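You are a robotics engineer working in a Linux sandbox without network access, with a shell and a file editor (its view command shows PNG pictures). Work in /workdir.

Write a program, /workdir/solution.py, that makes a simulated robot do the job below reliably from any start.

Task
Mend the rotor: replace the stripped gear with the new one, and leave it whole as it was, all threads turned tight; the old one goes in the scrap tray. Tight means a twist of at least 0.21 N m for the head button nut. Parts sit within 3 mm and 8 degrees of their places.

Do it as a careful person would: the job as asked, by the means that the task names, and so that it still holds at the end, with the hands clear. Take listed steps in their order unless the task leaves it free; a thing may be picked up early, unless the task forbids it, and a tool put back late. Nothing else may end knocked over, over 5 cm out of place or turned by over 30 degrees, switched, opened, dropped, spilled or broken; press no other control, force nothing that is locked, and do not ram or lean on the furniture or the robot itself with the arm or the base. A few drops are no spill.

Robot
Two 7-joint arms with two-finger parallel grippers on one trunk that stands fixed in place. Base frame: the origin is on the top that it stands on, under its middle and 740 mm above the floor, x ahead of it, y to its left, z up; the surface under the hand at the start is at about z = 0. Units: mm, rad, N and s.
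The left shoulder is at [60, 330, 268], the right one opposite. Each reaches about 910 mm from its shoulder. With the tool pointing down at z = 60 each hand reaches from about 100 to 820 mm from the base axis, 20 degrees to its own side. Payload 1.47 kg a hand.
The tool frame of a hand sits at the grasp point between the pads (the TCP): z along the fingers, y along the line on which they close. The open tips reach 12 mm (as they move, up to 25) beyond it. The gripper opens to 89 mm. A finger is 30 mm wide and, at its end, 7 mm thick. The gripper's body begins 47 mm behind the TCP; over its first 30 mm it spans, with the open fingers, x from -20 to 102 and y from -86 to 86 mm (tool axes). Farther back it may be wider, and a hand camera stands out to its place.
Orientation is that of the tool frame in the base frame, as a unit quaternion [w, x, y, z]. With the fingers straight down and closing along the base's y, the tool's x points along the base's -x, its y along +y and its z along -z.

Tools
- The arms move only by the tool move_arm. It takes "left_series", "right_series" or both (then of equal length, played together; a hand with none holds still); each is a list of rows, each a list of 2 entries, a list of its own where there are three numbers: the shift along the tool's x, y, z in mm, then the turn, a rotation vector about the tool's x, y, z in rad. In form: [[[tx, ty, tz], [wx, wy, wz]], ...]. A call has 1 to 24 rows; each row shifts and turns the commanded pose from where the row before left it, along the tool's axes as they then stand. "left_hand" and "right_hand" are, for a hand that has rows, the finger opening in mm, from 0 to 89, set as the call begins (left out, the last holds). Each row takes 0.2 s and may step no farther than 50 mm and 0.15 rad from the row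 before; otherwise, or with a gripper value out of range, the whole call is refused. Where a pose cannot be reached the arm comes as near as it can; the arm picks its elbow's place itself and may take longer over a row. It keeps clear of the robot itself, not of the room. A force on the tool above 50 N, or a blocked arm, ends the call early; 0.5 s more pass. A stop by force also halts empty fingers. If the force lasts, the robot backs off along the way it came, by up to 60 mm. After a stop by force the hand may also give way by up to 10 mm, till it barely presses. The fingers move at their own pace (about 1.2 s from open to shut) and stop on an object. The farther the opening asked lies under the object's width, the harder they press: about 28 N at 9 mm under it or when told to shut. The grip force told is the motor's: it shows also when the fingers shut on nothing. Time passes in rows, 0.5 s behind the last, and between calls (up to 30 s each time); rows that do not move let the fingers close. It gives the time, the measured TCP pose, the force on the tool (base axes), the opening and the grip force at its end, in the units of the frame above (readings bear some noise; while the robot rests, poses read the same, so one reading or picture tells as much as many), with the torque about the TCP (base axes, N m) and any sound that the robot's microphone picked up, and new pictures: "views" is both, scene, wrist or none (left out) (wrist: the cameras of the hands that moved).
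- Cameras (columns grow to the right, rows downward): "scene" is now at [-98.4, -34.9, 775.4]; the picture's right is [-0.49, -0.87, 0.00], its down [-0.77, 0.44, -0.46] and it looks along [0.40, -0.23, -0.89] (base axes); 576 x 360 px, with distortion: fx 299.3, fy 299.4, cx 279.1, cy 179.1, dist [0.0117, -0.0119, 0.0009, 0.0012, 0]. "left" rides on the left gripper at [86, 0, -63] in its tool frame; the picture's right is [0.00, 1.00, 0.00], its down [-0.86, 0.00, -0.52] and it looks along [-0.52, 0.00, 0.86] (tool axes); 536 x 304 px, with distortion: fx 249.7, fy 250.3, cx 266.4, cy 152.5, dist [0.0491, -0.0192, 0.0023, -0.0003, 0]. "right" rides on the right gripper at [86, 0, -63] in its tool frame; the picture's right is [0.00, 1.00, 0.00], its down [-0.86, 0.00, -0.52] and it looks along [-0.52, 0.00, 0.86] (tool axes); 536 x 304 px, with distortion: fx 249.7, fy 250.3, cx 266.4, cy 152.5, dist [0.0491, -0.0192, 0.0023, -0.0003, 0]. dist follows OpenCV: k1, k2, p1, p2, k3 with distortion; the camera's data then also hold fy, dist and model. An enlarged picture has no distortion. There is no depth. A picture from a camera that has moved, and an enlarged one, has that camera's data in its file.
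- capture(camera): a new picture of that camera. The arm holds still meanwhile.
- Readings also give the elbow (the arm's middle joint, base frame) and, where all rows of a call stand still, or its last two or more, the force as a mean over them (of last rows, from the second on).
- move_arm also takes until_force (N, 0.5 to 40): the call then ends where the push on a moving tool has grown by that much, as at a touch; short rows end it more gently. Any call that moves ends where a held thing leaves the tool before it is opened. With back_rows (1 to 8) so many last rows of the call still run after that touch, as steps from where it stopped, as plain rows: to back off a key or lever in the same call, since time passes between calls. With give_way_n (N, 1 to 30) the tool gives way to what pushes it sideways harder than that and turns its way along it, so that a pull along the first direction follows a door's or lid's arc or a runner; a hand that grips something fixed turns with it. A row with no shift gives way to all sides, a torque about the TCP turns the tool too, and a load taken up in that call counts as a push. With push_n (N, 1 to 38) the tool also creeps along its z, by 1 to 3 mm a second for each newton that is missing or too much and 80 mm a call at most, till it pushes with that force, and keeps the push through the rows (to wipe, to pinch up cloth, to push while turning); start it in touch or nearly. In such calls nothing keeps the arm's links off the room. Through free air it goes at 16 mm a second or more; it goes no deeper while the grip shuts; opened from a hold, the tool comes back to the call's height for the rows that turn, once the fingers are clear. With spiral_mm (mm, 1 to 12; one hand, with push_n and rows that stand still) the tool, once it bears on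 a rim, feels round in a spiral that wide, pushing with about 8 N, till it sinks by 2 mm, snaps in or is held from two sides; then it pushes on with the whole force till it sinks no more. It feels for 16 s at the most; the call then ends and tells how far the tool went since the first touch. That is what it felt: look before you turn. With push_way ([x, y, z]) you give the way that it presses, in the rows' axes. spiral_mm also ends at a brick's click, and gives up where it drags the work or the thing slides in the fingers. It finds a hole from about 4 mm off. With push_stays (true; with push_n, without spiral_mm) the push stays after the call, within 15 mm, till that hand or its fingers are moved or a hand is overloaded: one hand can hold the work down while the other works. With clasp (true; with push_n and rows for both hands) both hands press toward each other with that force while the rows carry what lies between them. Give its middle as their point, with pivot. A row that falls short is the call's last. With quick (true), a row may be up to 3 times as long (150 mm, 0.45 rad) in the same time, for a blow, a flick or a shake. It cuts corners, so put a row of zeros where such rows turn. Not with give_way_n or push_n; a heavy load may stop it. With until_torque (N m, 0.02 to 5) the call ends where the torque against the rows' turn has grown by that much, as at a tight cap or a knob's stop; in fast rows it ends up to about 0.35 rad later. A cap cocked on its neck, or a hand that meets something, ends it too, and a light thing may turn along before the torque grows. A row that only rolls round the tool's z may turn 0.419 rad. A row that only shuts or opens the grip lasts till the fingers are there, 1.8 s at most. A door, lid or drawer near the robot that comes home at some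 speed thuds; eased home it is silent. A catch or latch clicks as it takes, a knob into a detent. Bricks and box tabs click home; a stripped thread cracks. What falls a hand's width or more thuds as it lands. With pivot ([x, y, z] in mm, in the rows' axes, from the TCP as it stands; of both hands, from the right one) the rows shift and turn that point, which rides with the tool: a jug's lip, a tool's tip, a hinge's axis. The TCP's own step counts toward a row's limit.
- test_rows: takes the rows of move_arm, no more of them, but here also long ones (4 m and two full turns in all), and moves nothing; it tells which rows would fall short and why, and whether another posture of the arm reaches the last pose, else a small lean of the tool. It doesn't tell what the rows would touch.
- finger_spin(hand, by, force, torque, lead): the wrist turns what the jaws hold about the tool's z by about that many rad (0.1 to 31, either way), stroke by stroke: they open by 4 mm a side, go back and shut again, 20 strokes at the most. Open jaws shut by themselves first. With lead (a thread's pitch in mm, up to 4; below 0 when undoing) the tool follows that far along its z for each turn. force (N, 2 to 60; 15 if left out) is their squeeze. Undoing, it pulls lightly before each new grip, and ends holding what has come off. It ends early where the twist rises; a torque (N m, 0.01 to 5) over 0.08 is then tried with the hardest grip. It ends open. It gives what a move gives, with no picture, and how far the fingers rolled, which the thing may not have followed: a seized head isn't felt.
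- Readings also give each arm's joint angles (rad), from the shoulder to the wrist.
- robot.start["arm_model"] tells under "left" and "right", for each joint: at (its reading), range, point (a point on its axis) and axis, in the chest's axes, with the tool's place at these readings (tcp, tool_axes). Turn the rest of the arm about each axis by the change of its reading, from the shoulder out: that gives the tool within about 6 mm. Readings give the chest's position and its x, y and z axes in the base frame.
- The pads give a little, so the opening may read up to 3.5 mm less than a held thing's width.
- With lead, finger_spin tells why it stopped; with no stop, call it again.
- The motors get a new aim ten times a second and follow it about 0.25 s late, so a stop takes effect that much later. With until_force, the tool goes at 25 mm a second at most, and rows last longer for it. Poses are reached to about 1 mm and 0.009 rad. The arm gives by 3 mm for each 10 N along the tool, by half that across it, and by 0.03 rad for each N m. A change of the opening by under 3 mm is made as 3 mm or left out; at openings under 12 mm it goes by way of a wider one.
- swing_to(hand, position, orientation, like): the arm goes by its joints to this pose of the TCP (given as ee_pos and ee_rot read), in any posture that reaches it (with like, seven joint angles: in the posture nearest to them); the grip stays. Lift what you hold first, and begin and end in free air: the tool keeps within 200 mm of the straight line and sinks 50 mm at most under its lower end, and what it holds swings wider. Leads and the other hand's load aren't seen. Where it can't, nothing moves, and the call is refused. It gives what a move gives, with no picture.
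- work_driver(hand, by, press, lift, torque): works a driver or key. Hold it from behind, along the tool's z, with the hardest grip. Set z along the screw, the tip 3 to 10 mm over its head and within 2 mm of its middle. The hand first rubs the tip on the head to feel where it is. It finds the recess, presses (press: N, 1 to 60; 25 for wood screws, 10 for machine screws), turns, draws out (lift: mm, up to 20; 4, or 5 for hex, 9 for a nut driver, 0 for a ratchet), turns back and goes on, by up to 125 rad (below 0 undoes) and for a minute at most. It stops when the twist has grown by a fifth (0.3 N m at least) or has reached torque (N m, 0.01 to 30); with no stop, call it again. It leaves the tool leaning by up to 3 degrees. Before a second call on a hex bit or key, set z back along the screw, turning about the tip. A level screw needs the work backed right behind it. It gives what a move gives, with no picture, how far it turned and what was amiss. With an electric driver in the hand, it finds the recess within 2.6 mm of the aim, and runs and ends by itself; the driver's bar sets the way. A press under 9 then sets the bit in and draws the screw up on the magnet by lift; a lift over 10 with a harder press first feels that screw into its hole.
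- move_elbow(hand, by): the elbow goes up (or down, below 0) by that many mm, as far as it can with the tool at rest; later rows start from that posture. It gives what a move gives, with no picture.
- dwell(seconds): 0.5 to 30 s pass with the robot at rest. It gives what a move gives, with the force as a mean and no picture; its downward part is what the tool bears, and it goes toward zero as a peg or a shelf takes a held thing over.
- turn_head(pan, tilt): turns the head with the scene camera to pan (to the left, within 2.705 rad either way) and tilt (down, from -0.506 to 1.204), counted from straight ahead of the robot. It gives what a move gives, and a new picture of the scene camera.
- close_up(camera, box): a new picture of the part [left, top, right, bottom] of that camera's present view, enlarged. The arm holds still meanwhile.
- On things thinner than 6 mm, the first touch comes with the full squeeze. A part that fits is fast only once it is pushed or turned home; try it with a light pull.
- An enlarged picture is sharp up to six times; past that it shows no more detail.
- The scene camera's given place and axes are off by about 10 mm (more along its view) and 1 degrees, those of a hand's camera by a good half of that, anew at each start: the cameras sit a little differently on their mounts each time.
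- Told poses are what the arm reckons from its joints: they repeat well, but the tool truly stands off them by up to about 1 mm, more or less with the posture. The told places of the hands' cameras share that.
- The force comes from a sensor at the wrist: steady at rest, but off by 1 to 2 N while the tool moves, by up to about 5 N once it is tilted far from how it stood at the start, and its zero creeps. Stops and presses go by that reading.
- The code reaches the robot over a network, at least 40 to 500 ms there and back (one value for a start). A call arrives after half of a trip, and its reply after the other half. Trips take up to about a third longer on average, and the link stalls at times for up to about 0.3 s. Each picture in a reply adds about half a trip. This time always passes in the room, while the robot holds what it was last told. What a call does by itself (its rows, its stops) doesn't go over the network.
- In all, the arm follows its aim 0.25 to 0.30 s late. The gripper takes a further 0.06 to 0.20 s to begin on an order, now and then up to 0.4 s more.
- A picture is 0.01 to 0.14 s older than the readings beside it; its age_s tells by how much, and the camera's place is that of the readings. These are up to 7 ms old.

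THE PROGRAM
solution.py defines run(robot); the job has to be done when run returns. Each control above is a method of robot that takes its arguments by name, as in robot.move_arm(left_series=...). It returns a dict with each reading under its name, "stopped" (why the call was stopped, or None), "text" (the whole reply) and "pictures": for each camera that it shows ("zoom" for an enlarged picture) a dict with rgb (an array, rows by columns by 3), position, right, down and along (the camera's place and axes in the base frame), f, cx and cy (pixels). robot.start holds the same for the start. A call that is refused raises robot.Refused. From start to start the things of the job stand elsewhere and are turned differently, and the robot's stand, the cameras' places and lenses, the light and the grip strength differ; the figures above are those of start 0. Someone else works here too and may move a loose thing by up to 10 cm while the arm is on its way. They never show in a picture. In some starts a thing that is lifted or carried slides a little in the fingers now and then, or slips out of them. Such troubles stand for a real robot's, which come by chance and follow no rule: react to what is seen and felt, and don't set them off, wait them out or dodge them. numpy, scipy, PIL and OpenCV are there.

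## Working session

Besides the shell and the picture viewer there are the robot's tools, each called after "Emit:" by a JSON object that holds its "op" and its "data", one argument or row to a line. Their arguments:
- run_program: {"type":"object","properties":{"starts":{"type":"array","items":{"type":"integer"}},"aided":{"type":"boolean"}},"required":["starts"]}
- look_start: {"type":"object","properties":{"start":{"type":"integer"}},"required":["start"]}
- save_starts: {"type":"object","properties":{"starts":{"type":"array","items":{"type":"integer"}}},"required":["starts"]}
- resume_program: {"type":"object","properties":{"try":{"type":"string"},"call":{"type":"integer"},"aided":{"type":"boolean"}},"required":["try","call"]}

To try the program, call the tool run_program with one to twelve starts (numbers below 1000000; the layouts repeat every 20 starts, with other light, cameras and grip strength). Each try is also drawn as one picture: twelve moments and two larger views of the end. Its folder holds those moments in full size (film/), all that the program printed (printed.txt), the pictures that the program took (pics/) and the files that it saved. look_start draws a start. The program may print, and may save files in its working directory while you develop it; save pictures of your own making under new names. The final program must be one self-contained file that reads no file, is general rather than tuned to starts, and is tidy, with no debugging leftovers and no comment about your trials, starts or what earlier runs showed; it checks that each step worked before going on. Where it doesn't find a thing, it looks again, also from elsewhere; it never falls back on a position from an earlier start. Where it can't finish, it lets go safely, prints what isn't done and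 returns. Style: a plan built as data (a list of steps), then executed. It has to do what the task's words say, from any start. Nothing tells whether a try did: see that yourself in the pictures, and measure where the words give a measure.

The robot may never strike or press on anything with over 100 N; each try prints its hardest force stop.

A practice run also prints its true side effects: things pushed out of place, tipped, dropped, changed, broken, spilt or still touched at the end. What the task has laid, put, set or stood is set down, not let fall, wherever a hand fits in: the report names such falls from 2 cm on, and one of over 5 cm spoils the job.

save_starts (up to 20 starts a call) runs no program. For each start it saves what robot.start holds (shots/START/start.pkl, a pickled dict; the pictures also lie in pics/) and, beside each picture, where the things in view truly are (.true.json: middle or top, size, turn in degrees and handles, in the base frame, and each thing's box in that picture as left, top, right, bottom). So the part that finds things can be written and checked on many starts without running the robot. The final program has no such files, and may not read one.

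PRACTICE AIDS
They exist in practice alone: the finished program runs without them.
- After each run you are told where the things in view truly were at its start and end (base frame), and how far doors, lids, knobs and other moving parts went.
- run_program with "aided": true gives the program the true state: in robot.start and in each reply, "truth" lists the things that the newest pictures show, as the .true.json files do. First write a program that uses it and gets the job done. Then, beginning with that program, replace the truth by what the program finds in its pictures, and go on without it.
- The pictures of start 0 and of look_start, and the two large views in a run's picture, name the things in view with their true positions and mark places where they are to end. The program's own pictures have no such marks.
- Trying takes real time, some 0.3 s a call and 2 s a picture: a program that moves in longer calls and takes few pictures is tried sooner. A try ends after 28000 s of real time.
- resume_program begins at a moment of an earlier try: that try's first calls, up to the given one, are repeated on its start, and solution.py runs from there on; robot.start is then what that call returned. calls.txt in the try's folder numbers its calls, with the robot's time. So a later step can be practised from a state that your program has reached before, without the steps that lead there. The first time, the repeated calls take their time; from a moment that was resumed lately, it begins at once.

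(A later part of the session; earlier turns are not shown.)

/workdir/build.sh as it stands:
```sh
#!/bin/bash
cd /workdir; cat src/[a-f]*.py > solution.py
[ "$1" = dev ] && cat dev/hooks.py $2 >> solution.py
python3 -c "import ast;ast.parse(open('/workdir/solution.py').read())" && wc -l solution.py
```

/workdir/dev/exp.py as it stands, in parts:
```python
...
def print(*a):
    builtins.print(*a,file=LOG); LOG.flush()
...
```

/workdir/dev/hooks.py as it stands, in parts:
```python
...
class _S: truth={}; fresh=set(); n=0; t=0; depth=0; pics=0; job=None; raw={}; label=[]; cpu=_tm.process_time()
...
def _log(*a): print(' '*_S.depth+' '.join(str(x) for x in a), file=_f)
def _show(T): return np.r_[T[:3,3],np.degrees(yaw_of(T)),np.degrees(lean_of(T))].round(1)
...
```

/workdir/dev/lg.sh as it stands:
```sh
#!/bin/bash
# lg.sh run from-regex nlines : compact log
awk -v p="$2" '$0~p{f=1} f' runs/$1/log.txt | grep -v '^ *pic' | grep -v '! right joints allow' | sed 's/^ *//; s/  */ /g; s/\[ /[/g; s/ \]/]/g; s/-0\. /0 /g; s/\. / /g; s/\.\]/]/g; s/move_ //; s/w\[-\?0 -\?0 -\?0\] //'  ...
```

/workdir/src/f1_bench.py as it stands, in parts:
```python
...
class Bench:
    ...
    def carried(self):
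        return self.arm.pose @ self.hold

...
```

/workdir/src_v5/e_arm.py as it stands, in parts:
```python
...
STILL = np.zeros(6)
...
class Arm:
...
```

Emit:
{"op": "run_program", "data": {
  "starts": [92,94,95,96,97,98,99,100,101,102,103,104],
  "aided": true
}}

```text
start 92: the program ran to its end; ended at 1025 s after 546 calls; force stops 0; side effects: none; picture: runs/043_start92/film.png
truly, at the start (base frame, mm): mast stand middle [293.0, -144.0, 88.0], turned -91.0 degrees; tail drive gear middle [293.0, -144.0, 39.0], turned -91.0 degrees; new gear middle [142.0, -69.0, 19.0], turned -117.0 degrees; bearing bridge middle [305.0, -144.0, 96.0], turned -91.0 degrees; swashplate middle [305.0, -144.0, 105.0], turned -91.0 degrees; swash driver middle [293.0, -144.0, 124.0], turned -91.0 degrees; rotor hub middle [293.0, -144.0, 145.0], turned -91.0 degrees; head button nut middle [293.0, -144.0, 163.0], turned -91.0 degrees; stripped gear middle [293.0, -144.0, 54.0], turned -91.0 degrees; scrap top [320.0, -400.0, 13.0], turned -90.0 degrees; scrap tray middle [320.0, -400.0, 22.0], turned -90.0 degrees; rotor leaflet middle [549.0, -136.0, 133.0], turned -91.0 degrees; grey kit board middle [290.0, -140.0, 11.0], turned -90.0 degrees
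truly, at the end (base frame, mm): mast stand middle [293.0, -145.0, 88.0], turned -90.0 degrees; tail drive gear middle [293.0, -145.0, 39.0], turned -90.0 degrees; new gear middle [293.0, -145.0, 54.0], turned -149.0 degrees; bearing bridge middle [305.0, -146.0, 96.0], turned -91.0 degrees; swashplate middle [305.0, -146.0, 105.0], turned -91.0 degrees; swash driver middle [293.0, -145.0, 124.0], turned -91.0 degrees; rotor hub middle [293.0, -145.0, 145.0], turned -91.0 degrees; head button nut middle [293.0, -145.0, 163.0], turned -7.0 degrees; stripped gear middle [319.0, -400.0, 24.0], turned -135.0 degrees; scrap top [321.0, -400.0, 13.0], turned -90.0 degrees; scrap tray middle [321.0, -400.0, 22.0], turned -90.0 degrees; rotor leaflet middle [549.0, -136.0, 133.0], turned -91.0 degrees; grey kit board middle [291.0, -140.0, 11.0], turned -90.0 degrees
mount bridge: the bridge has slipped from the fingers
mount swashplate: stopped in row 8 (right hand): the held thing left the tool; the commanded pose is now the measured one
The nut is tight at 0.30 N m.
The rotor is mended.
t 1024.8 calls 546 pics 117

start 94: the program ran to its end; ended at 888 s after 482 calls; force stops 0; side effects: none; picture: runs/043_start94/film.png
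truly, at the start (base frame, mm): mast stand middle [293.0, -175.0, 88.0], turned -125.0 degrees; tail drive gear middle [293.0, -175.0, 39.0], turned -125.0 degrees; new gear middle [162.0, 47.0, 20.0], turned -120.0 degrees; bearing bridge middle [303.0, -183.0, 96.0], turned -125.0 degrees; swashplate middle [303.0, -182.0, 105.0], turned -125.0 degrees; swash driver middle [293.0, -175.0, 124.0], turned -125.0 degrees; rotor hub middle [293.0, -175.0, 145.0], turned -125.0 degrees; head button nut middle [293.0, -175.0, 163.0], turned -125.0 degrees; stripped gear middle [293.0, -175.0, 54.0], turned -125.0 degrees; scrap top [316.0, -391.0, 13.0], turned -90.0 degrees; rotor leaflet middle [556.0, -161.0, 133.0], turned -90.0 degrees; scrap tray middle [316.0, -391.0, 22.0], turned -90.0 degrees; grey kit board middle [285.0, -131.0, 11.0], turned -90.0 degrees
truly, at the end (base frame, mm): mast stand middle [293.0, -176.0, 88.0], turned -125.0 degrees; tail drive gear middle [293.0, -176.0, 39.0], turned -126.0 degrees; new gear middle [293.0, -176.0, 54.0], turned 174.0 degrees; bearing bridge middle [303.0, -183.0, 96.0], turned -126.0 degrees; swashplate middle [303.0, -182.0, 105.0], turned -126.0 degrees; swash driver middle [293.0, -175.0, 124.0], turned -125.0 degrees; rotor hub middle [293.0, -175.0, 145.0], turned -126.0 degrees; head button nut middle [293.0, -176.0, 163.0], turned -31.0 degrees; stripped gear middle [315.0, -392.0, 24.0], turned -135.0 degrees; scrap top [316.0, -391.0, 13.0], turned -90.0 degrees; scrap tray middle [316.0, -391.0, 22.0], turned -90.0 degrees; rotor leaflet middle [556.0, -161.0, 133.0], turned -90.0 degrees; grey kit board middle [285.0, -131.0, 11.0], turned -90.0 degrees
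The nut is tight at 0.29 N m.
The rotor is mended.
t 887.5 calls 482 pics 91

start 95: the program ran to its end; ended at 857 s after 456 calls; force stops 0; side effects: none; picture: runs/043_start95/film.png
truly, at the start (base frame, mm): mast stand middle [265.0, -186.0, 88.0], turned -79.0 degrees; tail drive gear middle [265.0, -186.0, 39.0], turned -79.0 degrees; new gear middle [155.0, 25.0, 20.0], turned -13.0 degrees; bearing bridge middle [278.0, -183.0, 96.0], turned -79.0 degrees; swashplate middle [277.0, -183.0, 105.0], turned -79.0 degrees; swash driver middle [265.0, -186.0, 124.0], turned -79.0 degrees; rotor hub middle [265.0, -186.0, 145.0], turned -79.0 degrees; head button nut middle [265.0, -186.0, 163.0], turned -79.0 degrees; stripped gear middle [265.0, -186.0, 54.0], turned -79.0 degrees; scrap top [320.0, -400.0, 13.0], turned -90.0 degrees; rotor leaflet middle [556.0, -108.0, 133.0], turned -91.0 degrees; scrap tray middle [320.0, -400.0, 22.0], turned -90.0 degrees; grey kit board middle [290.0, -140.0, 11.0], turned -90.0 degrees
truly, at the end (base frame, mm): mast stand middle [265.0, -187.0, 88.0], turned -79.0 degrees; tail drive gear middle [265.0, -187.0, 39.0], turned -79.0 degrees; new gear middle [265.0, -187.0, 54.0], turned -18.0 degrees; bearing bridge middle [277.0, -185.0, 96.0], turned -80.0 degrees; swashplate middle [277.0, -185.0, 105.0], turned -80.0 degrees; swash driver middle [265.0, -187.0, 124.0], turned -80.0 degrees; rotor hub middle [265.0, -187.0, 145.0], turned -79.0 degrees; head button nut middle [265.0, -187.0, 163.0], turned 17.0 degrees; stripped gear middle [320.0, -400.0, 24.0], turned -135.0 degrees; scrap top [320.0, -400.0, 13.0], turned -90.0 degrees; scrap tray middle [320.0, -400.0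, 22.0], turned -90.0 degrees; grey kit board middle [290.0, -140.0, 11.0], turned -90.0 degrees; rotor leaflet middle [556.0, -108.0, 133.0], turned -91.0 degrees
The nut is tight at 0.31 N m.
The rotor is mended.
t 856.8 calls 456 pics 91

start 96: the program ran to its end; ended at 855 s after 443 calls; force stops 0; side effects: none; picture: runs/043_start96/film.png
truly, at the start (base frame, mm): mast stand middle [265.0, -180.0, 88.0], turned -116.0 degrees; tail drive gear middle [265.0, -180.0, 39.0], turned -116.0 degrees; new gear middle [158.0, 93.0, 20.0], turned 73.0 degrees; bearing bridge middle [276.0, -186.0, 96.0], turned -116.0 degrees; swashplate middle [275.0, -186.0, 105.0], turned -116.0 degrees; swash driver middle [265.0, -180.0, 124.0], turned -116.0 degrees; rotor hub middle [265.0, -180.0, 145.0], turned -116.0 degrees; head button nut middle [265.0, -180.0, 163.0], turned -116.0 degrees; stripped gear middle [265.0, -180.0, 54.0], turned -116.0 degrees; scrap top [320.0, -400.0, 13.0], turned -90.0 degrees; scrap tray middle [320.0, -400.0, 22.0], turned -90.0 degrees; rotor leaflet middle [554.0, -208.0, 133.0], turned -90.0 degrees; grey kit board middle [290.0, -140.0, 11.0], turned -90.0 degrees
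truly, at the end (base frame, mm): mast stand middle [264.0, -180.0, 88.0], turned -116.0 degrees; tail drive gear middle [264.0, -180.0, 39.0], turned -116.0 degrees; new gear middle [265.0, -180.0, 54.0], turned 3.0 degrees; bearing bridge middle [276.0, -186.0, 96.0], turned -116.0 degrees; swashplate middle [275.0, -185.0, 105.0], turned -117.0 degrees; swash driver middle [264.0, -181.0, 124.0], turned -116.0 degrees; rotor hub middle [265.0, -180.0, 145.0], turned -116.0 degrees; head button nut middle [264.0, -180.0, 163.0], turned -18.0 degrees; stripped gear middle [320.0, -399.0, 24.0], turned -135.0 degrees; scrap top [320.0, -400.0, 13.0], turned -90.0 degrees; scrap tray middle [320.0, -400.0, 22.0], turned -90.0 degrees; rotor leaflet middle [554.0, -208.0, 133.0], turned -90.0 degrees; grey kit board middle [290.0, -140.0, 11.0], turned -90.0 degrees
The nut is tight at 0.31 N m.
The rotor is mended.
t 854.5 calls 443 pics 91

start 97: the program ran to its end; ended at 804 s after 449 calls; force stops 0; side effects: none; picture: runs/043_start97/film.png
truly, at the start (base frame, mm): mast stand middle [247.0, -186.0, 88.0], turned -108.0 degrees; tail drive gear middle [247.0, -186.0, 39.0], turned -107.0 degrees; new gear middle [173.0, 76.0, 20.0], turned -121.0 degrees; bearing bridge middle [259.0, -189.0, 96.0], turned -107.0 degrees; swashplate middle [259.0, -189.0, 105.0], turned -107.0 degrees; swash driver middle [247.0, -186.0, 124.0], turned -107.0 degrees; rotor hub middle [247.0, -186.0, 145.0], turned -107.0 degrees; head button nut middle [247.0, -186.0, 163.0], turned -108.0 degrees; stripped gear middle [247.0, -186.0, 54.0], turned -107.0 degrees; scrap top [311.0, -389.0, 13.0], turned -89.0 degrees; rotor leaflet middle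 [548.0, -217.0, 133.0], turned -91.0 degrees; grey kit board middle [276.0, -129.0, 11.0], turned -89.0 degrees; scrap tray middle [311.0, -389.0, 22.0], turned -89.0 degrees
truly, at the end (base frame, mm): mast stand middle [248.0, -186.0, 88.0], turned -108.0 degrees; tail drive gear middle [248.0, -186.0, 39.0], turned -108.0 degrees; new gear middle [248.0, -186.0, 54.0], turned -168.0 degrees; bearing bridge middle [259.0, -190.0, 96.0], turned -108.0 degrees; swashplate middle [259.0, -190.0, 105.0], turned -107.0 degrees; swash driver middle [248.0, -186.0, 124.0], turned -108.0 degrees; rotor hub middle [247.0, -186.0, 145.0], turned -108.0 degrees; head button nut middle [248.0, -186.0, 163.0], turned -7.0 degrees; stripped gear middle [311.0, -390.0, 24.0], turned -134.0 degrees; scrap top [311.0, -389.0, 13.0], turned -89.0 degrees; scrap tray middle [311.0, -389.0, 22.0], turned -89.0 degrees; rotor leaflet middle [548.0, -217.0, 133.0], turned -91.0 degrees; grey kit board middle [277.0, -130.0, 11.0], turned -89.0 degrees
The nut is tight at 0.32 N m.
The rotor is mended.
t 803.5 calls 449 pics 91

start 98: the program ran to its end; ended at 885 s after 427 calls; force stops 0; side effects: none; picture: runs/043_start98/film.png
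truly, at the start (base frame, mm): mast stand middle [308.0, -146.0, 88.0], turned -79.0 degrees; tail drive gear middle [308.0, -146.0, 39.0], turned -79.0 degrees; new gear middle [274.0, 154.0, 20.0], turned -19.0 degrees; bearing bridge middle [320.0, -143.0, 96.0], turned -79.0 degrees; swashplate middle [320.0, -143.0, 105.0], turned -79.0 degrees; swash driver middle [308.0, -146.0, 124.0], turned -79.0 degrees; rotor hub middle [308.0, -146.0, 145.0], turned -79.0 degrees; head button nut middle [308.0, -146.0, 163.0], turned -79.0 degrees; stripped gear middle [308.0, -146.0, 54.0], turned -79.0 degrees; scrap top [320.0, -350.0, 13.0], turned -90.0 degrees; rotor leaflet middle [558.0, -45.0, 133.0], turned -93.0 degrees; grey kit board middle [290.0, -90.0, 11.0], turned -90.0 degrees; scrap tray middle [320.0, -350.0, 22.0], turned -90.0 degrees
truly, at the end (base frame, mm): mast stand middle [308.0, -146.0, 88.0], turned -79.0 degrees; tail drive gear middle [308.0, -146.0, 39.0], turned -79.0 degrees; new gear middle [308.0, -146.0, 54.0], turned -78.0 degrees; bearing bridge middle [320.0, -143.0, 96.0], turned -79.0 degrees; swashplate middle [320.0, -143.0, 105.0], turned -79.0 degrees; swash driver middle [308.0, -145.0, 124.0], turned -78.0 degrees; rotor hub middle [308.0, -145.0, 145.0], turned -79.0 degrees; head button nut middle [308.0, -146.0, 163.0], turned 35.0 degrees; stripped gear middle [319.0, -350.0, 24.0], turned -135.0 degrees; scrap top [320.0, -350.0, 13.0], turned -90.0 degrees; scrap tray middle [320.0, -350.0, 22.0], turned -90.0 degrees; grey kit board middle [290.0, -90.0, 11.0], turned -90.0 degrees; rotor leaflet middle [558.0, -45.0, 133.0], turned -93.0 degrees; field tray middle [95.0, 580.0, 15.0], turned 0.0 degrees
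The nut is tight at 0.32 N m.
The rotor is mended.
t 885.2 calls 427 pics 91

start 99: the program ran to its end; ended at 882 s after 454 calls; force stops 0; side effects: none; picture: runs/043_start99/film.png
truly, at the start (base frame, mm): mast stand middle [311.0, -185.0, 88.0], turned -64.0 degrees; tail drive gear middle [311.0, -185.0, 39.0], turned -64.0 degrees; new gear middle [147.0, 20.0, 20.0], turned -4.0 degrees; bearing bridge middle [322.0, -180.0, 96.0], turned -64.0 degrees; swashplate middle [322.0, -180.0, 105.0], turned -64.0 degrees; swash driver middle [311.0, -185.0, 124.0], turned -64.0 degrees; rotor hub middle [311.0, -185.0, 145.0], turned -64.0 degrees; head button nut middle [311.0, -185.0, 163.0], turned -64.0 degrees; stripped gear middle [311.0, -185.0, 54.0], turned -64.0 degrees; scrap top [312.0, -428.0, 13.0], turned -90.0 degrees; scrap tray middle [312.0, -428.0, 22.0], turned -90.0 degrees; rotor leaflet middle [546.0, -146.0, 133.0], turned -89.0 degrees; grey kit board middle [282.0, -168.0, 11.0], turned -90.0 degrees
truly, at the end (base frame, mm): mast stand middle [311.0, -185.0, 88.0], turned -64.0 degrees; tail drive gear middle [312.0, -185.0, 39.0], turned -65.0 degrees; new gear middle [312.0, -185.0, 54.0], turned -5.0 degrees; bearing bridge middle [323.0, -180.0, 96.0], turned -64.0 degrees; swashplate middle [322.0, -180.0, 105.0], turned -63.0 degrees; swash driver middle [311.0, -185.0, 124.0], turned -64.0 degrees; rotor hub middle [312.0, -185.0, 145.0], turned -65.0 degrees; head button nut middle [311.0, -185.0, 163.0], turned 45.0 degrees; stripped gear middle [313.0, -428.0, 24.0], turned -135.0 degrees; scrap top [313.0, -428.0, 13.0], turned -90.0 degrees; scrap tray middle [313.0, -428.0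, 22.0], turned -90.0 degrees; rotor leaflet middle [546.0, -146.0, 133.0], turned -89.0 degrees; grey kit board middle [282.0, -168.0, 11.0], turned -90.0 degrees; field tray middle [95.0, 530.0, 15.0], turned 0.0 degrees
The nut is tight at 0.31 N m.
The rotor is mended.
t 882.0 calls 454 pics 93

start 100: the program ran to its end; ended at 785 s after 440 calls; force stops 0; side effects: none; picture: runs/043_start100/film.png
truly, at the start (base frame, mm): mast stand middle [282.0, -247.0, 88.0], turned -72.0 degrees; new gear middle [198.0, -52.0, 20.0], turned -43.0 degrees; bearing bridge middle [294.0, -243.0, 96.0], turned -72.0 degrees; swashplate middle [294.0, -244.0, 105.0], turned -72.0 degrees; swash driver middle [282.0, -247.0, 124.0], turned -72.0 degrees; rotor hub middle [282.0, -247.0, 145.0], turned -72.0 degrees; head button nut middle [282.0, -247.0, 163.0], turned -72.0 degrees; stripped gear middle [282.0, -247.0, 54.0], turned -72.0 degrees; scrap top [317.0, -430.0, 13.0], turned -90.0 degrees; rotor leaflet middle [553.0, -145.0, 133.0], turned -93.0 degrees; grey kit board middle [287.0, -169.0, 11.0], turned -90.0 degrees; scrap tray middle [317.0, -430.0, 22.0], turned -90.0 degrees
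truly, at the end (base frame, mm): mast stand middle [282.0, -247.0, 88.0], turned -72.0 degrees; tail drive gear middle [282.0, -247.0, 39.0], turned -72.0 degrees; new gear middle [282.0, -248.0, 54.0], turned -72.0 degrees; bearing bridge middle [294.0, -244.0, 96.0], turned -72.0 degrees; swashplate middle [294.0, -244.0, 105.0], turned -73.0 degrees; swash driver middle [282.0, -247.0, 124.0], turned -72.0 degrees; rotor hub middle [282.0, -248.0, 145.0], turned -72.0 degrees; head button nut middle [282.0, -247.0, 163.0], turned 42.0 degrees; stripped gear middle [316.0, -430.0, 24.0], turned -135.0 degrees; scrap top [316.0, -430.0, 13.0], turned -90.0 degrees; scrap tray middle [316.0, -430.0, 22.0], turned -90.0 degrees; grey kit board middle [287.0, -170.0, 11.0], turned -90.0 degrees; rotor leaflet middle [553.0, -145.0, 133.0], turned -93.0 degrees
The nut is tight at 0.30 N m.
The rotor is mended.
t 784.7 calls 440 pics 91

start 101: the program ran to its end; ended at 991 s after 553 calls; force stops 0; side effects: none; picture: runs/043_start101/film.png
truly, at the start (base frame, mm): mast stand middle [301.0, -149.0, 88.0], turned -146.0 degrees; tail drive gear middle [301.0, -149.0, 39.0], turned -146.0 degrees; new gear middle [131.0, 58.0, 18.0], turned 106.0 degrees; bearing bridge middle [308.0, -159.0, 96.0], turned -146.0 degrees; swashplate middle [308.0, -159.0, 105.0], turned -146.0 degrees; swash driver middle [301.0, -149.0, 124.0], turned -146.0 degrees; rotor hub middle [301.0, -149.0, 145.0], turned -146.0 degrees; head button nut middle [301.0, -149.0, 163.0], turned -146.0 degrees; stripped gear middle [301.0, -149.0, 54.0], turned -146.0 degrees; scrap top [314.0, -401.0, 13.0], turned -90.0 degrees; scrap tray middle [314.0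, -401.0, 22.0], turned -90.0 degrees; rotor leaflet middle [548.0, -120.0, 133.0], turned -92.0 degrees; grey kit board middle [286.0, -141.0, 11.0], turned -90.0 degrees
truly, at the end (base frame, mm): mast stand middle [301.0, -148.0, 88.0], turned -146.0 degrees; tail drive gear middle [301.0, -148.0, 39.0], turned -146.0 degrees; new gear middle [301.0, -148.0, 54.0], turned -147.0 degrees; bearing bridge middle [309.0, -159.0, 96.0], turned -146.0 degrees; swashplate middle [309.0, -158.0, 105.0], turned -145.0 degrees; swash driver middle [301.0, -148.0, 124.0], turned -146.0 degrees; rotor hub middle [301.0, -148.0, 145.0], turned -146.0 degrees; head button nut middle [301.0, -148.0, 163.0], turned -46.0 degrees; stripped gear middle [314.0, -400.0, 24.0], turned 45.0 degrees; scrap top [314.0, -401.0, 13.0], turned -90.0 degrees; scrap tray middle [314.0, -401.0, 22.0], turned -90.0 degrees; grey kit board middle [285.0, -141.0, 11.0], turned -90.0 degrees; rotor leaflet middle [548.0, -120.0, 133.0], turned -92.0 degrees
mount swashplate: stopped in row 6 (right hand): the held thing left the tool; the commanded pose is now the measured one
mount swashplate: stopped in row 11 (right hand): the held thing left the tool; the commanded pose is now the measured one
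The nut is tight at 0.32 N m.
The rotor is mended.
t 991.3 calls 553 pics 121

start 102: the program ran to its end; ended at 798 s after 457 calls; force stops 0; side effects: none; picture: runs/043_start102/film.png
truly, at the start (base frame, mm): mast stand middle [270.0, -166.0, 88.0], turned -87.0 degrees; tail drive gear middle [270.0, -166.0, 39.0], turned -87.0 degrees; new gear middle [171.0, -7.0, 20.0], turned -94.0 degrees; bearing bridge middle [282.0, -165.0, 96.0], turned -87.0 degrees; swashplate middle [282.0, -165.0, 105.0], turned -87.0 degrees; swash driver middle [270.0, -166.0, 124.0], turned -87.0 degrees; rotor hub middle [270.0, -166.0, 145.0], turned -87.0 degrees; head button nut middle [270.0, -166.0, 163.0], turned -87.0 degrees; stripped gear middle [270.0, -166.0, 54.0], turned -87.0 degrees; scrap top [320.0, -400.0, 13.0], turned -90.0 degrees; rotor leaflet middle [554.0, -130.0, 133.0], turned -91.0 degrees; grey kit board middle [290.0, -140.0, 11.0], turned -90.0 degrees; scrap tray middle [320.0, -400.0, 22.0], turned -90.0 degrees
truly, at the end (base frame, mm): mast stand middle [270.0, -166.0, 88.0], turned -87.0 degrees; tail drive gear middle [270.0, -166.0, 39.0], turned -87.0 degrees; new gear middle [270.0, -166.0, 54.0], turned -147.0 degrees; bearing bridge middle [283.0, -165.0, 96.0], turned -87.0 degrees; swashplate middle [282.0, -165.0, 105.0], turned -87.0 degrees; swash driver middle [270.0, -166.0, 124.0], turned -87.0 degrees; rotor hub middle [270.0, -165.0, 145.0], turned -87.0 degrees; head button nut middle [270.0, -166.0, 163.0], turned 11.0 degrees; stripped gear middle [320.0, -399.0, 24.0], turned -135.0 degrees; scrap top [320.0, -400.0, 13.0], turned -90.0 degrees; scrap tray middle [320.0, -400.0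, 22.0], turned -90.0 degrees; rotor leaflet middle [554.0, -130.0, 133.0], turned -91.0 degrees; grey kit board middle [290.0, -140.0, 11.0], turned -90.0 degrees
mount driver: the driver has slipped from the fingers
The nut is tight at 0.30 N m.
The rotor is mended.
t 797.8 calls 457 pics 99

start 103: the program ran to its end; ended at 913 s after 467 calls; force stops 0; side effects: none; picture: runs/043_start103/film.png
truly, at the start (base frame, mm): mast stand middle [268.0, -181.0, 88.0], turned -75.0 degrees; tail drive gear middle [268.0, -181.0, 39.0], turned -75.0 degrees; new gear middle [154.0, 25.0, 20.0], turned 33.0 degrees; bearing bridge middle [280.0, -177.0, 96.0], turned -75.0 degrees; swashplate middle [279.0, -178.0, 105.0], turned -75.0 degrees; swash driver middle [268.0, -181.0, 124.0], turned -75.0 degrees; rotor hub middle [268.0, -181.0, 145.0], turned -75.0 degrees; head button nut middle [268.0, -181.0, 163.0], turned -75.0 degrees; stripped gear middle [268.0, -181.0, 54.0], turned -75.0 degrees; scrap top [320.0, -400.0, 13.0], turned -90.0 degrees; rotor leaflet middle [555.0, -123.0, 133.0], turned -91.0 degrees; grey kit board middle [290.0, -140.0, 11.0], turned -90.0 degrees; scrap tray middle [320.0, -400.0, 22.0], turned -90.0 degrees
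truly, at the end (base frame, mm): mast stand middle [268.0, -180.0, 88.0], turned -75.0 degrees; tail drive gear middle [268.0, -180.0, 39.0], turned -75.0 degrees; new gear middle [268.0, -180.0, 54.0], turned -14.0 degrees; bearing bridge middle [280.0, -177.0, 96.0], turned -75.0 degrees; swashplate middle [279.0, -177.0, 105.0], turned -74.0 degrees; swash driver middle [268.0, -181.0, 124.0], turned -75.0 degrees; rotor hub middle [267.0, -180.0, 145.0], turned -76.0 degrees; head button nut middle [268.0, -180.0, 163.0], turned 22.0 degrees; stripped gear middle [321.0, -398.0, 24.0], turned -135.0 degrees; scrap top [320.0, -400.0, 13.0], turned -90.0 degrees; scrap tray middle [320.0, -400.0, 22.0], turned -90.0 degrees; rotor leaflet middle [555.0, -123.0, 133.0], turned -91.0 degrees; grey kit board middle [290.0, -140.0, 11.0], turned -90.0 degrees
The nut is tight at 0.27 N m.
The rotor is mended.
t 912.7 calls 467 pics 91

start 104: the program ran to its end; ended at 837 s after 449 calls; force stops 0; side effects: none; picture: runs/043_start104/film.png
truly, at the start (base frame, mm): mast stand middle [270.0, -135.0, 88.0], turned -94.0 degrees; tail drive gear middle [270.0, -135.0, 39.0], turned -94.0 degrees; new gear middle [168.0, 109.0, 20.0], turned -160.0 degrees; bearing bridge middle [282.0, -135.0, 96.0], turned -94.0 degrees; swashplate middle [282.0, -135.0, 105.0], turned -94.0 degrees; swash driver middle [270.0, -135.0, 124.0], turned -94.0 degrees; rotor hub middle [270.0, -135.0, 145.0], turned -94.0 degrees; head button nut middle [270.0, -135.0, 163.0], turned -94.0 degrees; stripped gear middle [270.0, -135.0, 54.0], turned -94.0 degrees; scrap top [320.0, -350.0, 13.0], turned -90.0 degrees; rotor leaflet middle [556.0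, -68.0, 133.0], turned -88.0 degrees; grey kit board middle [290.0, -90.0, 11.0], turned -90.0 degrees; scrap tray middle [320.0, -350.0, 22.0], turned -90.0 degrees
truly, at the end (base frame, mm): mast stand middle [270.0, -135.0, 88.0], turned -94.0 degrees; tail drive gear middle [270.0, -134.0, 39.0], turned -94.0 degrees; new gear middle [270.0, -134.0, 54.0], turned 147.0 degrees; bearing bridge middle [282.0, -135.0, 96.0], turned -94.0 degrees; swashplate middle [282.0, -135.0, 105.0], turned -93.0 degrees; swash driver middle [270.0, -134.0, 124.0], turned -95.0 degrees; rotor hub middle [270.0, -134.0, 145.0], turned -94.0 degrees; head button nut middle [270.0, -135.0, 163.0], turned 12.0 degrees; stripped gear middle [321.0, -349.0, 24.0], turned -135.0 degrees; scrap top [320.0, -350.0, 13.0], turned -90.0 degrees; scrap tray middle [320.0, -350.0, 22.0], turned -90.0 degrees; grey kit board middle [290.0, -90.0, 11.0], turned -90.0 degrees; rotor leaflet middle [556.0, -68.0, 133.0], turned -88.0 degrees; field tray middle [95.0, 580.0, 15.0], turned 0.0 degrees
The nut is tight at 0.31 N m.
The rotor is mended.
t 836.5 calls 449 pics 91
```

```bash
cd /workdir; for r in 043_start103 043_start94 043_start101; do dev/lg.sh $r "> tighten" 140 200 | grep -oE "Mz[-0-9.]+ gap[0-9./]+" | tr '\n' ' ' | sed 's/Mz//g; s/gap//g' | cut -c1-1500; echo; echo; done
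```

```text
-0.01 43.9/0.1 -0.01 43.9/0.1 0.0 31.6/26.6 0.04 31.6/26.7 0.06 31.6/26.7 0.07 31.6/26.8 0.06 31.6/26.6 0.08 31.6/26.8 0.12 31.6/26.5 0.12 31.6/26.2 0.14 31.6/26.8 0.12 31.6/26.3 0.19 31.6/26.4 0.21 31.6/26.3 0.17 31.6/26.8 0.18 31.6/26.5 0.23 31.6/27.2 0.11 32.0/27.3 0.17 32.0/26.9 0.21 32.0/26.9 0.25 32.0/27.6 0.08 32.0/27.2 0.18 31.6/26.6 0.11 31.6/26.2 0.11 31.6/25.7 0.02 31.3/25.3 0.18 31.3/25.4 0.18 30.9/24.7 0.27 31.3/24.8 0.29 31.3/24.8 0.25 31.3/26.1 0.25 31.3/25.6 0.26 31.6/25.8 0.22 31.6/27.0 0.26 31.6/26.7 0.28 32.0/26.8 0.28 32.0/26.7 0.05 32.0/27.7 0.14 32.0/27.2 0.21 32.0/27.5 0.13 32.0/26.9 0.08 31.6/26.6 0.07 31.6/25.8 -0.02 43.5/0.0 -0.01 43.5/0.0 -0.02 43.5/0.0 0.05 43.5/0.0 0.02 43.5/0.1 -0.01 43.5/0.1 0.0 43.5/0.0 -0.02 43.5/0.0 -0.02 43.5/0.0 0.0 43.5/0.1 0.0 43.5/0.1 -0.02 43.5/0.3 -0.03 88.4/0.1 


0.0 44.0/0.0 0.0 44.0/0.0 0.0 44.0/0.0 0.0 32.0/27.2 0.08 32.0/26.8 0.1 32.0/27.0 0.04 32.0/26.6 0.23 32.0/26.7 0.14 32.0/26.5 0.16 32.0/26.3 0.21 32.0/26.8 0.18 32.0/26.6 0.27 32.0/27.1 0.14 32.0/27.0 0.27 32.0/26.7 0.24 32.0/27.3 0.13 32.0/27.7 0.16 31.6/26.9 0.07 31.6/26.3 0.09 31.6/26.2 0.1 31.2/24.9 0.14 31.2/25.3 0.28 30.8/25.5 0.26 31.2/24.5 0.29 31.2/25.7 0.22 31.2/25.7 0.36 31.2/25.1 0.26 31.2/25.7 0.19 31.6/25.5 0.32 31.6/26.5 0.32 31.6/26.9 0.33 32.0/27.4 0.19 32.0/26.9 0.3 32.0/27.1 0.15 32.0/27.4 0.18 32.0/27.2 0.21 32.0/27.0 0.17 31.6/26.7 0.05 31.6/25.8 0.04 31.2/26.6 0.14 31.2/25.0 0.2 30.8/25.3 0.38 30.8/25.0 0.37 31.2/25.5 0.0 44.4/0.1 0.0 44.4/0.1 -0.03 44.4/0.2 -0.01 44.4/0.0 -0.01 44.4/0.1 -0.01 44.4/0.1 0.02 44.4/0.0 0.02 44.4/0.1 -0.01 44.4/0.0 -0.01 44.4/0.1 0.02 44.4/0.0 0.01 88.4/0.0 


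0.0 44.0/0.2 0.0 44.0/0.0 0.0 32.1/27.6 0.17 32.1/27.1 0.2 32.1/27.0 0.26 32.1/27.3 0.25 32.1/27.0 0.23 32.1/26.7 0.21 32.1/27.5 0.23 32.1/27.1 0.21 32.1/27.1 0.14 32.1/26.6 0.19 31.6/26.7 0.11 31.6/26.3 0.02 31.3/25.8 0.1 31.3/24.8 0.14 30.8/25.4 0.23 30.8/25.4 0.35 31.3/25.3 0.25 31.3/25.7 0.32 31.3/25.4 0.35 31.3/25.6 0.01 44.3/0.1 0.01 44.3/0.1 0.01 44.3/0.0 0.01 44.3/0.0 0.01 44.3/0.0 0.01 44.3/0.0 0.0 44.3/0.1 0.01 44.3/0.0 0.0 44.3/0.0 0.0 44.3/0.2 0.02 44.3/0.0 0.01 88.8/0.0 
```

```bash
cd /workdir; cat > dev/x_drop.py <<'E'

# ---- dev experiment: lose the held part at random moments
import os as _os
_rng=np.random.default_rng(int.from_bytes(_os.urandom(4),'little')); _drops={}
_play=Arm.play
def _p(s,rows,gap=None,**o):
    j=_S.job
    if j is not None and s.side=='right' and j.held and s.squeezing and gap is None and not set(o)-{'until_force'} and _drops.get((j.held,_S.label[0]),0)<2 and sum(_drops.values())<7:
        rows=np.array(rows,float); w=np.linalg.norm(rows[:,:3],axis=1)
        hit=np.flatnonzero(_rng.random(len(rows))<w/1500)
        if len(hit):
            k=hit[0]; key=(j.held,_S.label[0]); g=s.gap; share=_rng.random()
            if not _play(s,np.vstack([rows[:k],share*rows[k:k+1]]),**o): return False
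            _drops[key]=_drops.get(key,0)+1; _log('INJECT',key,_S.label[-1],_show(j.carried())); print('inject',j.held,_S.label[-1],j.carried()[:3,3].round())
            rest=np.vstack([(1-share)*rows[k:k+1],rows[k+1:k+2]]) if not o else [STILL]
            _play(s,rest,g+6); _play(s,[STILL],g-11); s.stopped='INJECTED'; s.aim=s.pose
            return False
    return _play(s,rows,gap,**o)
Arm.play=_p
E
./build.sh dev dev/x_drop.py
```

```text
1787 solution.py
```

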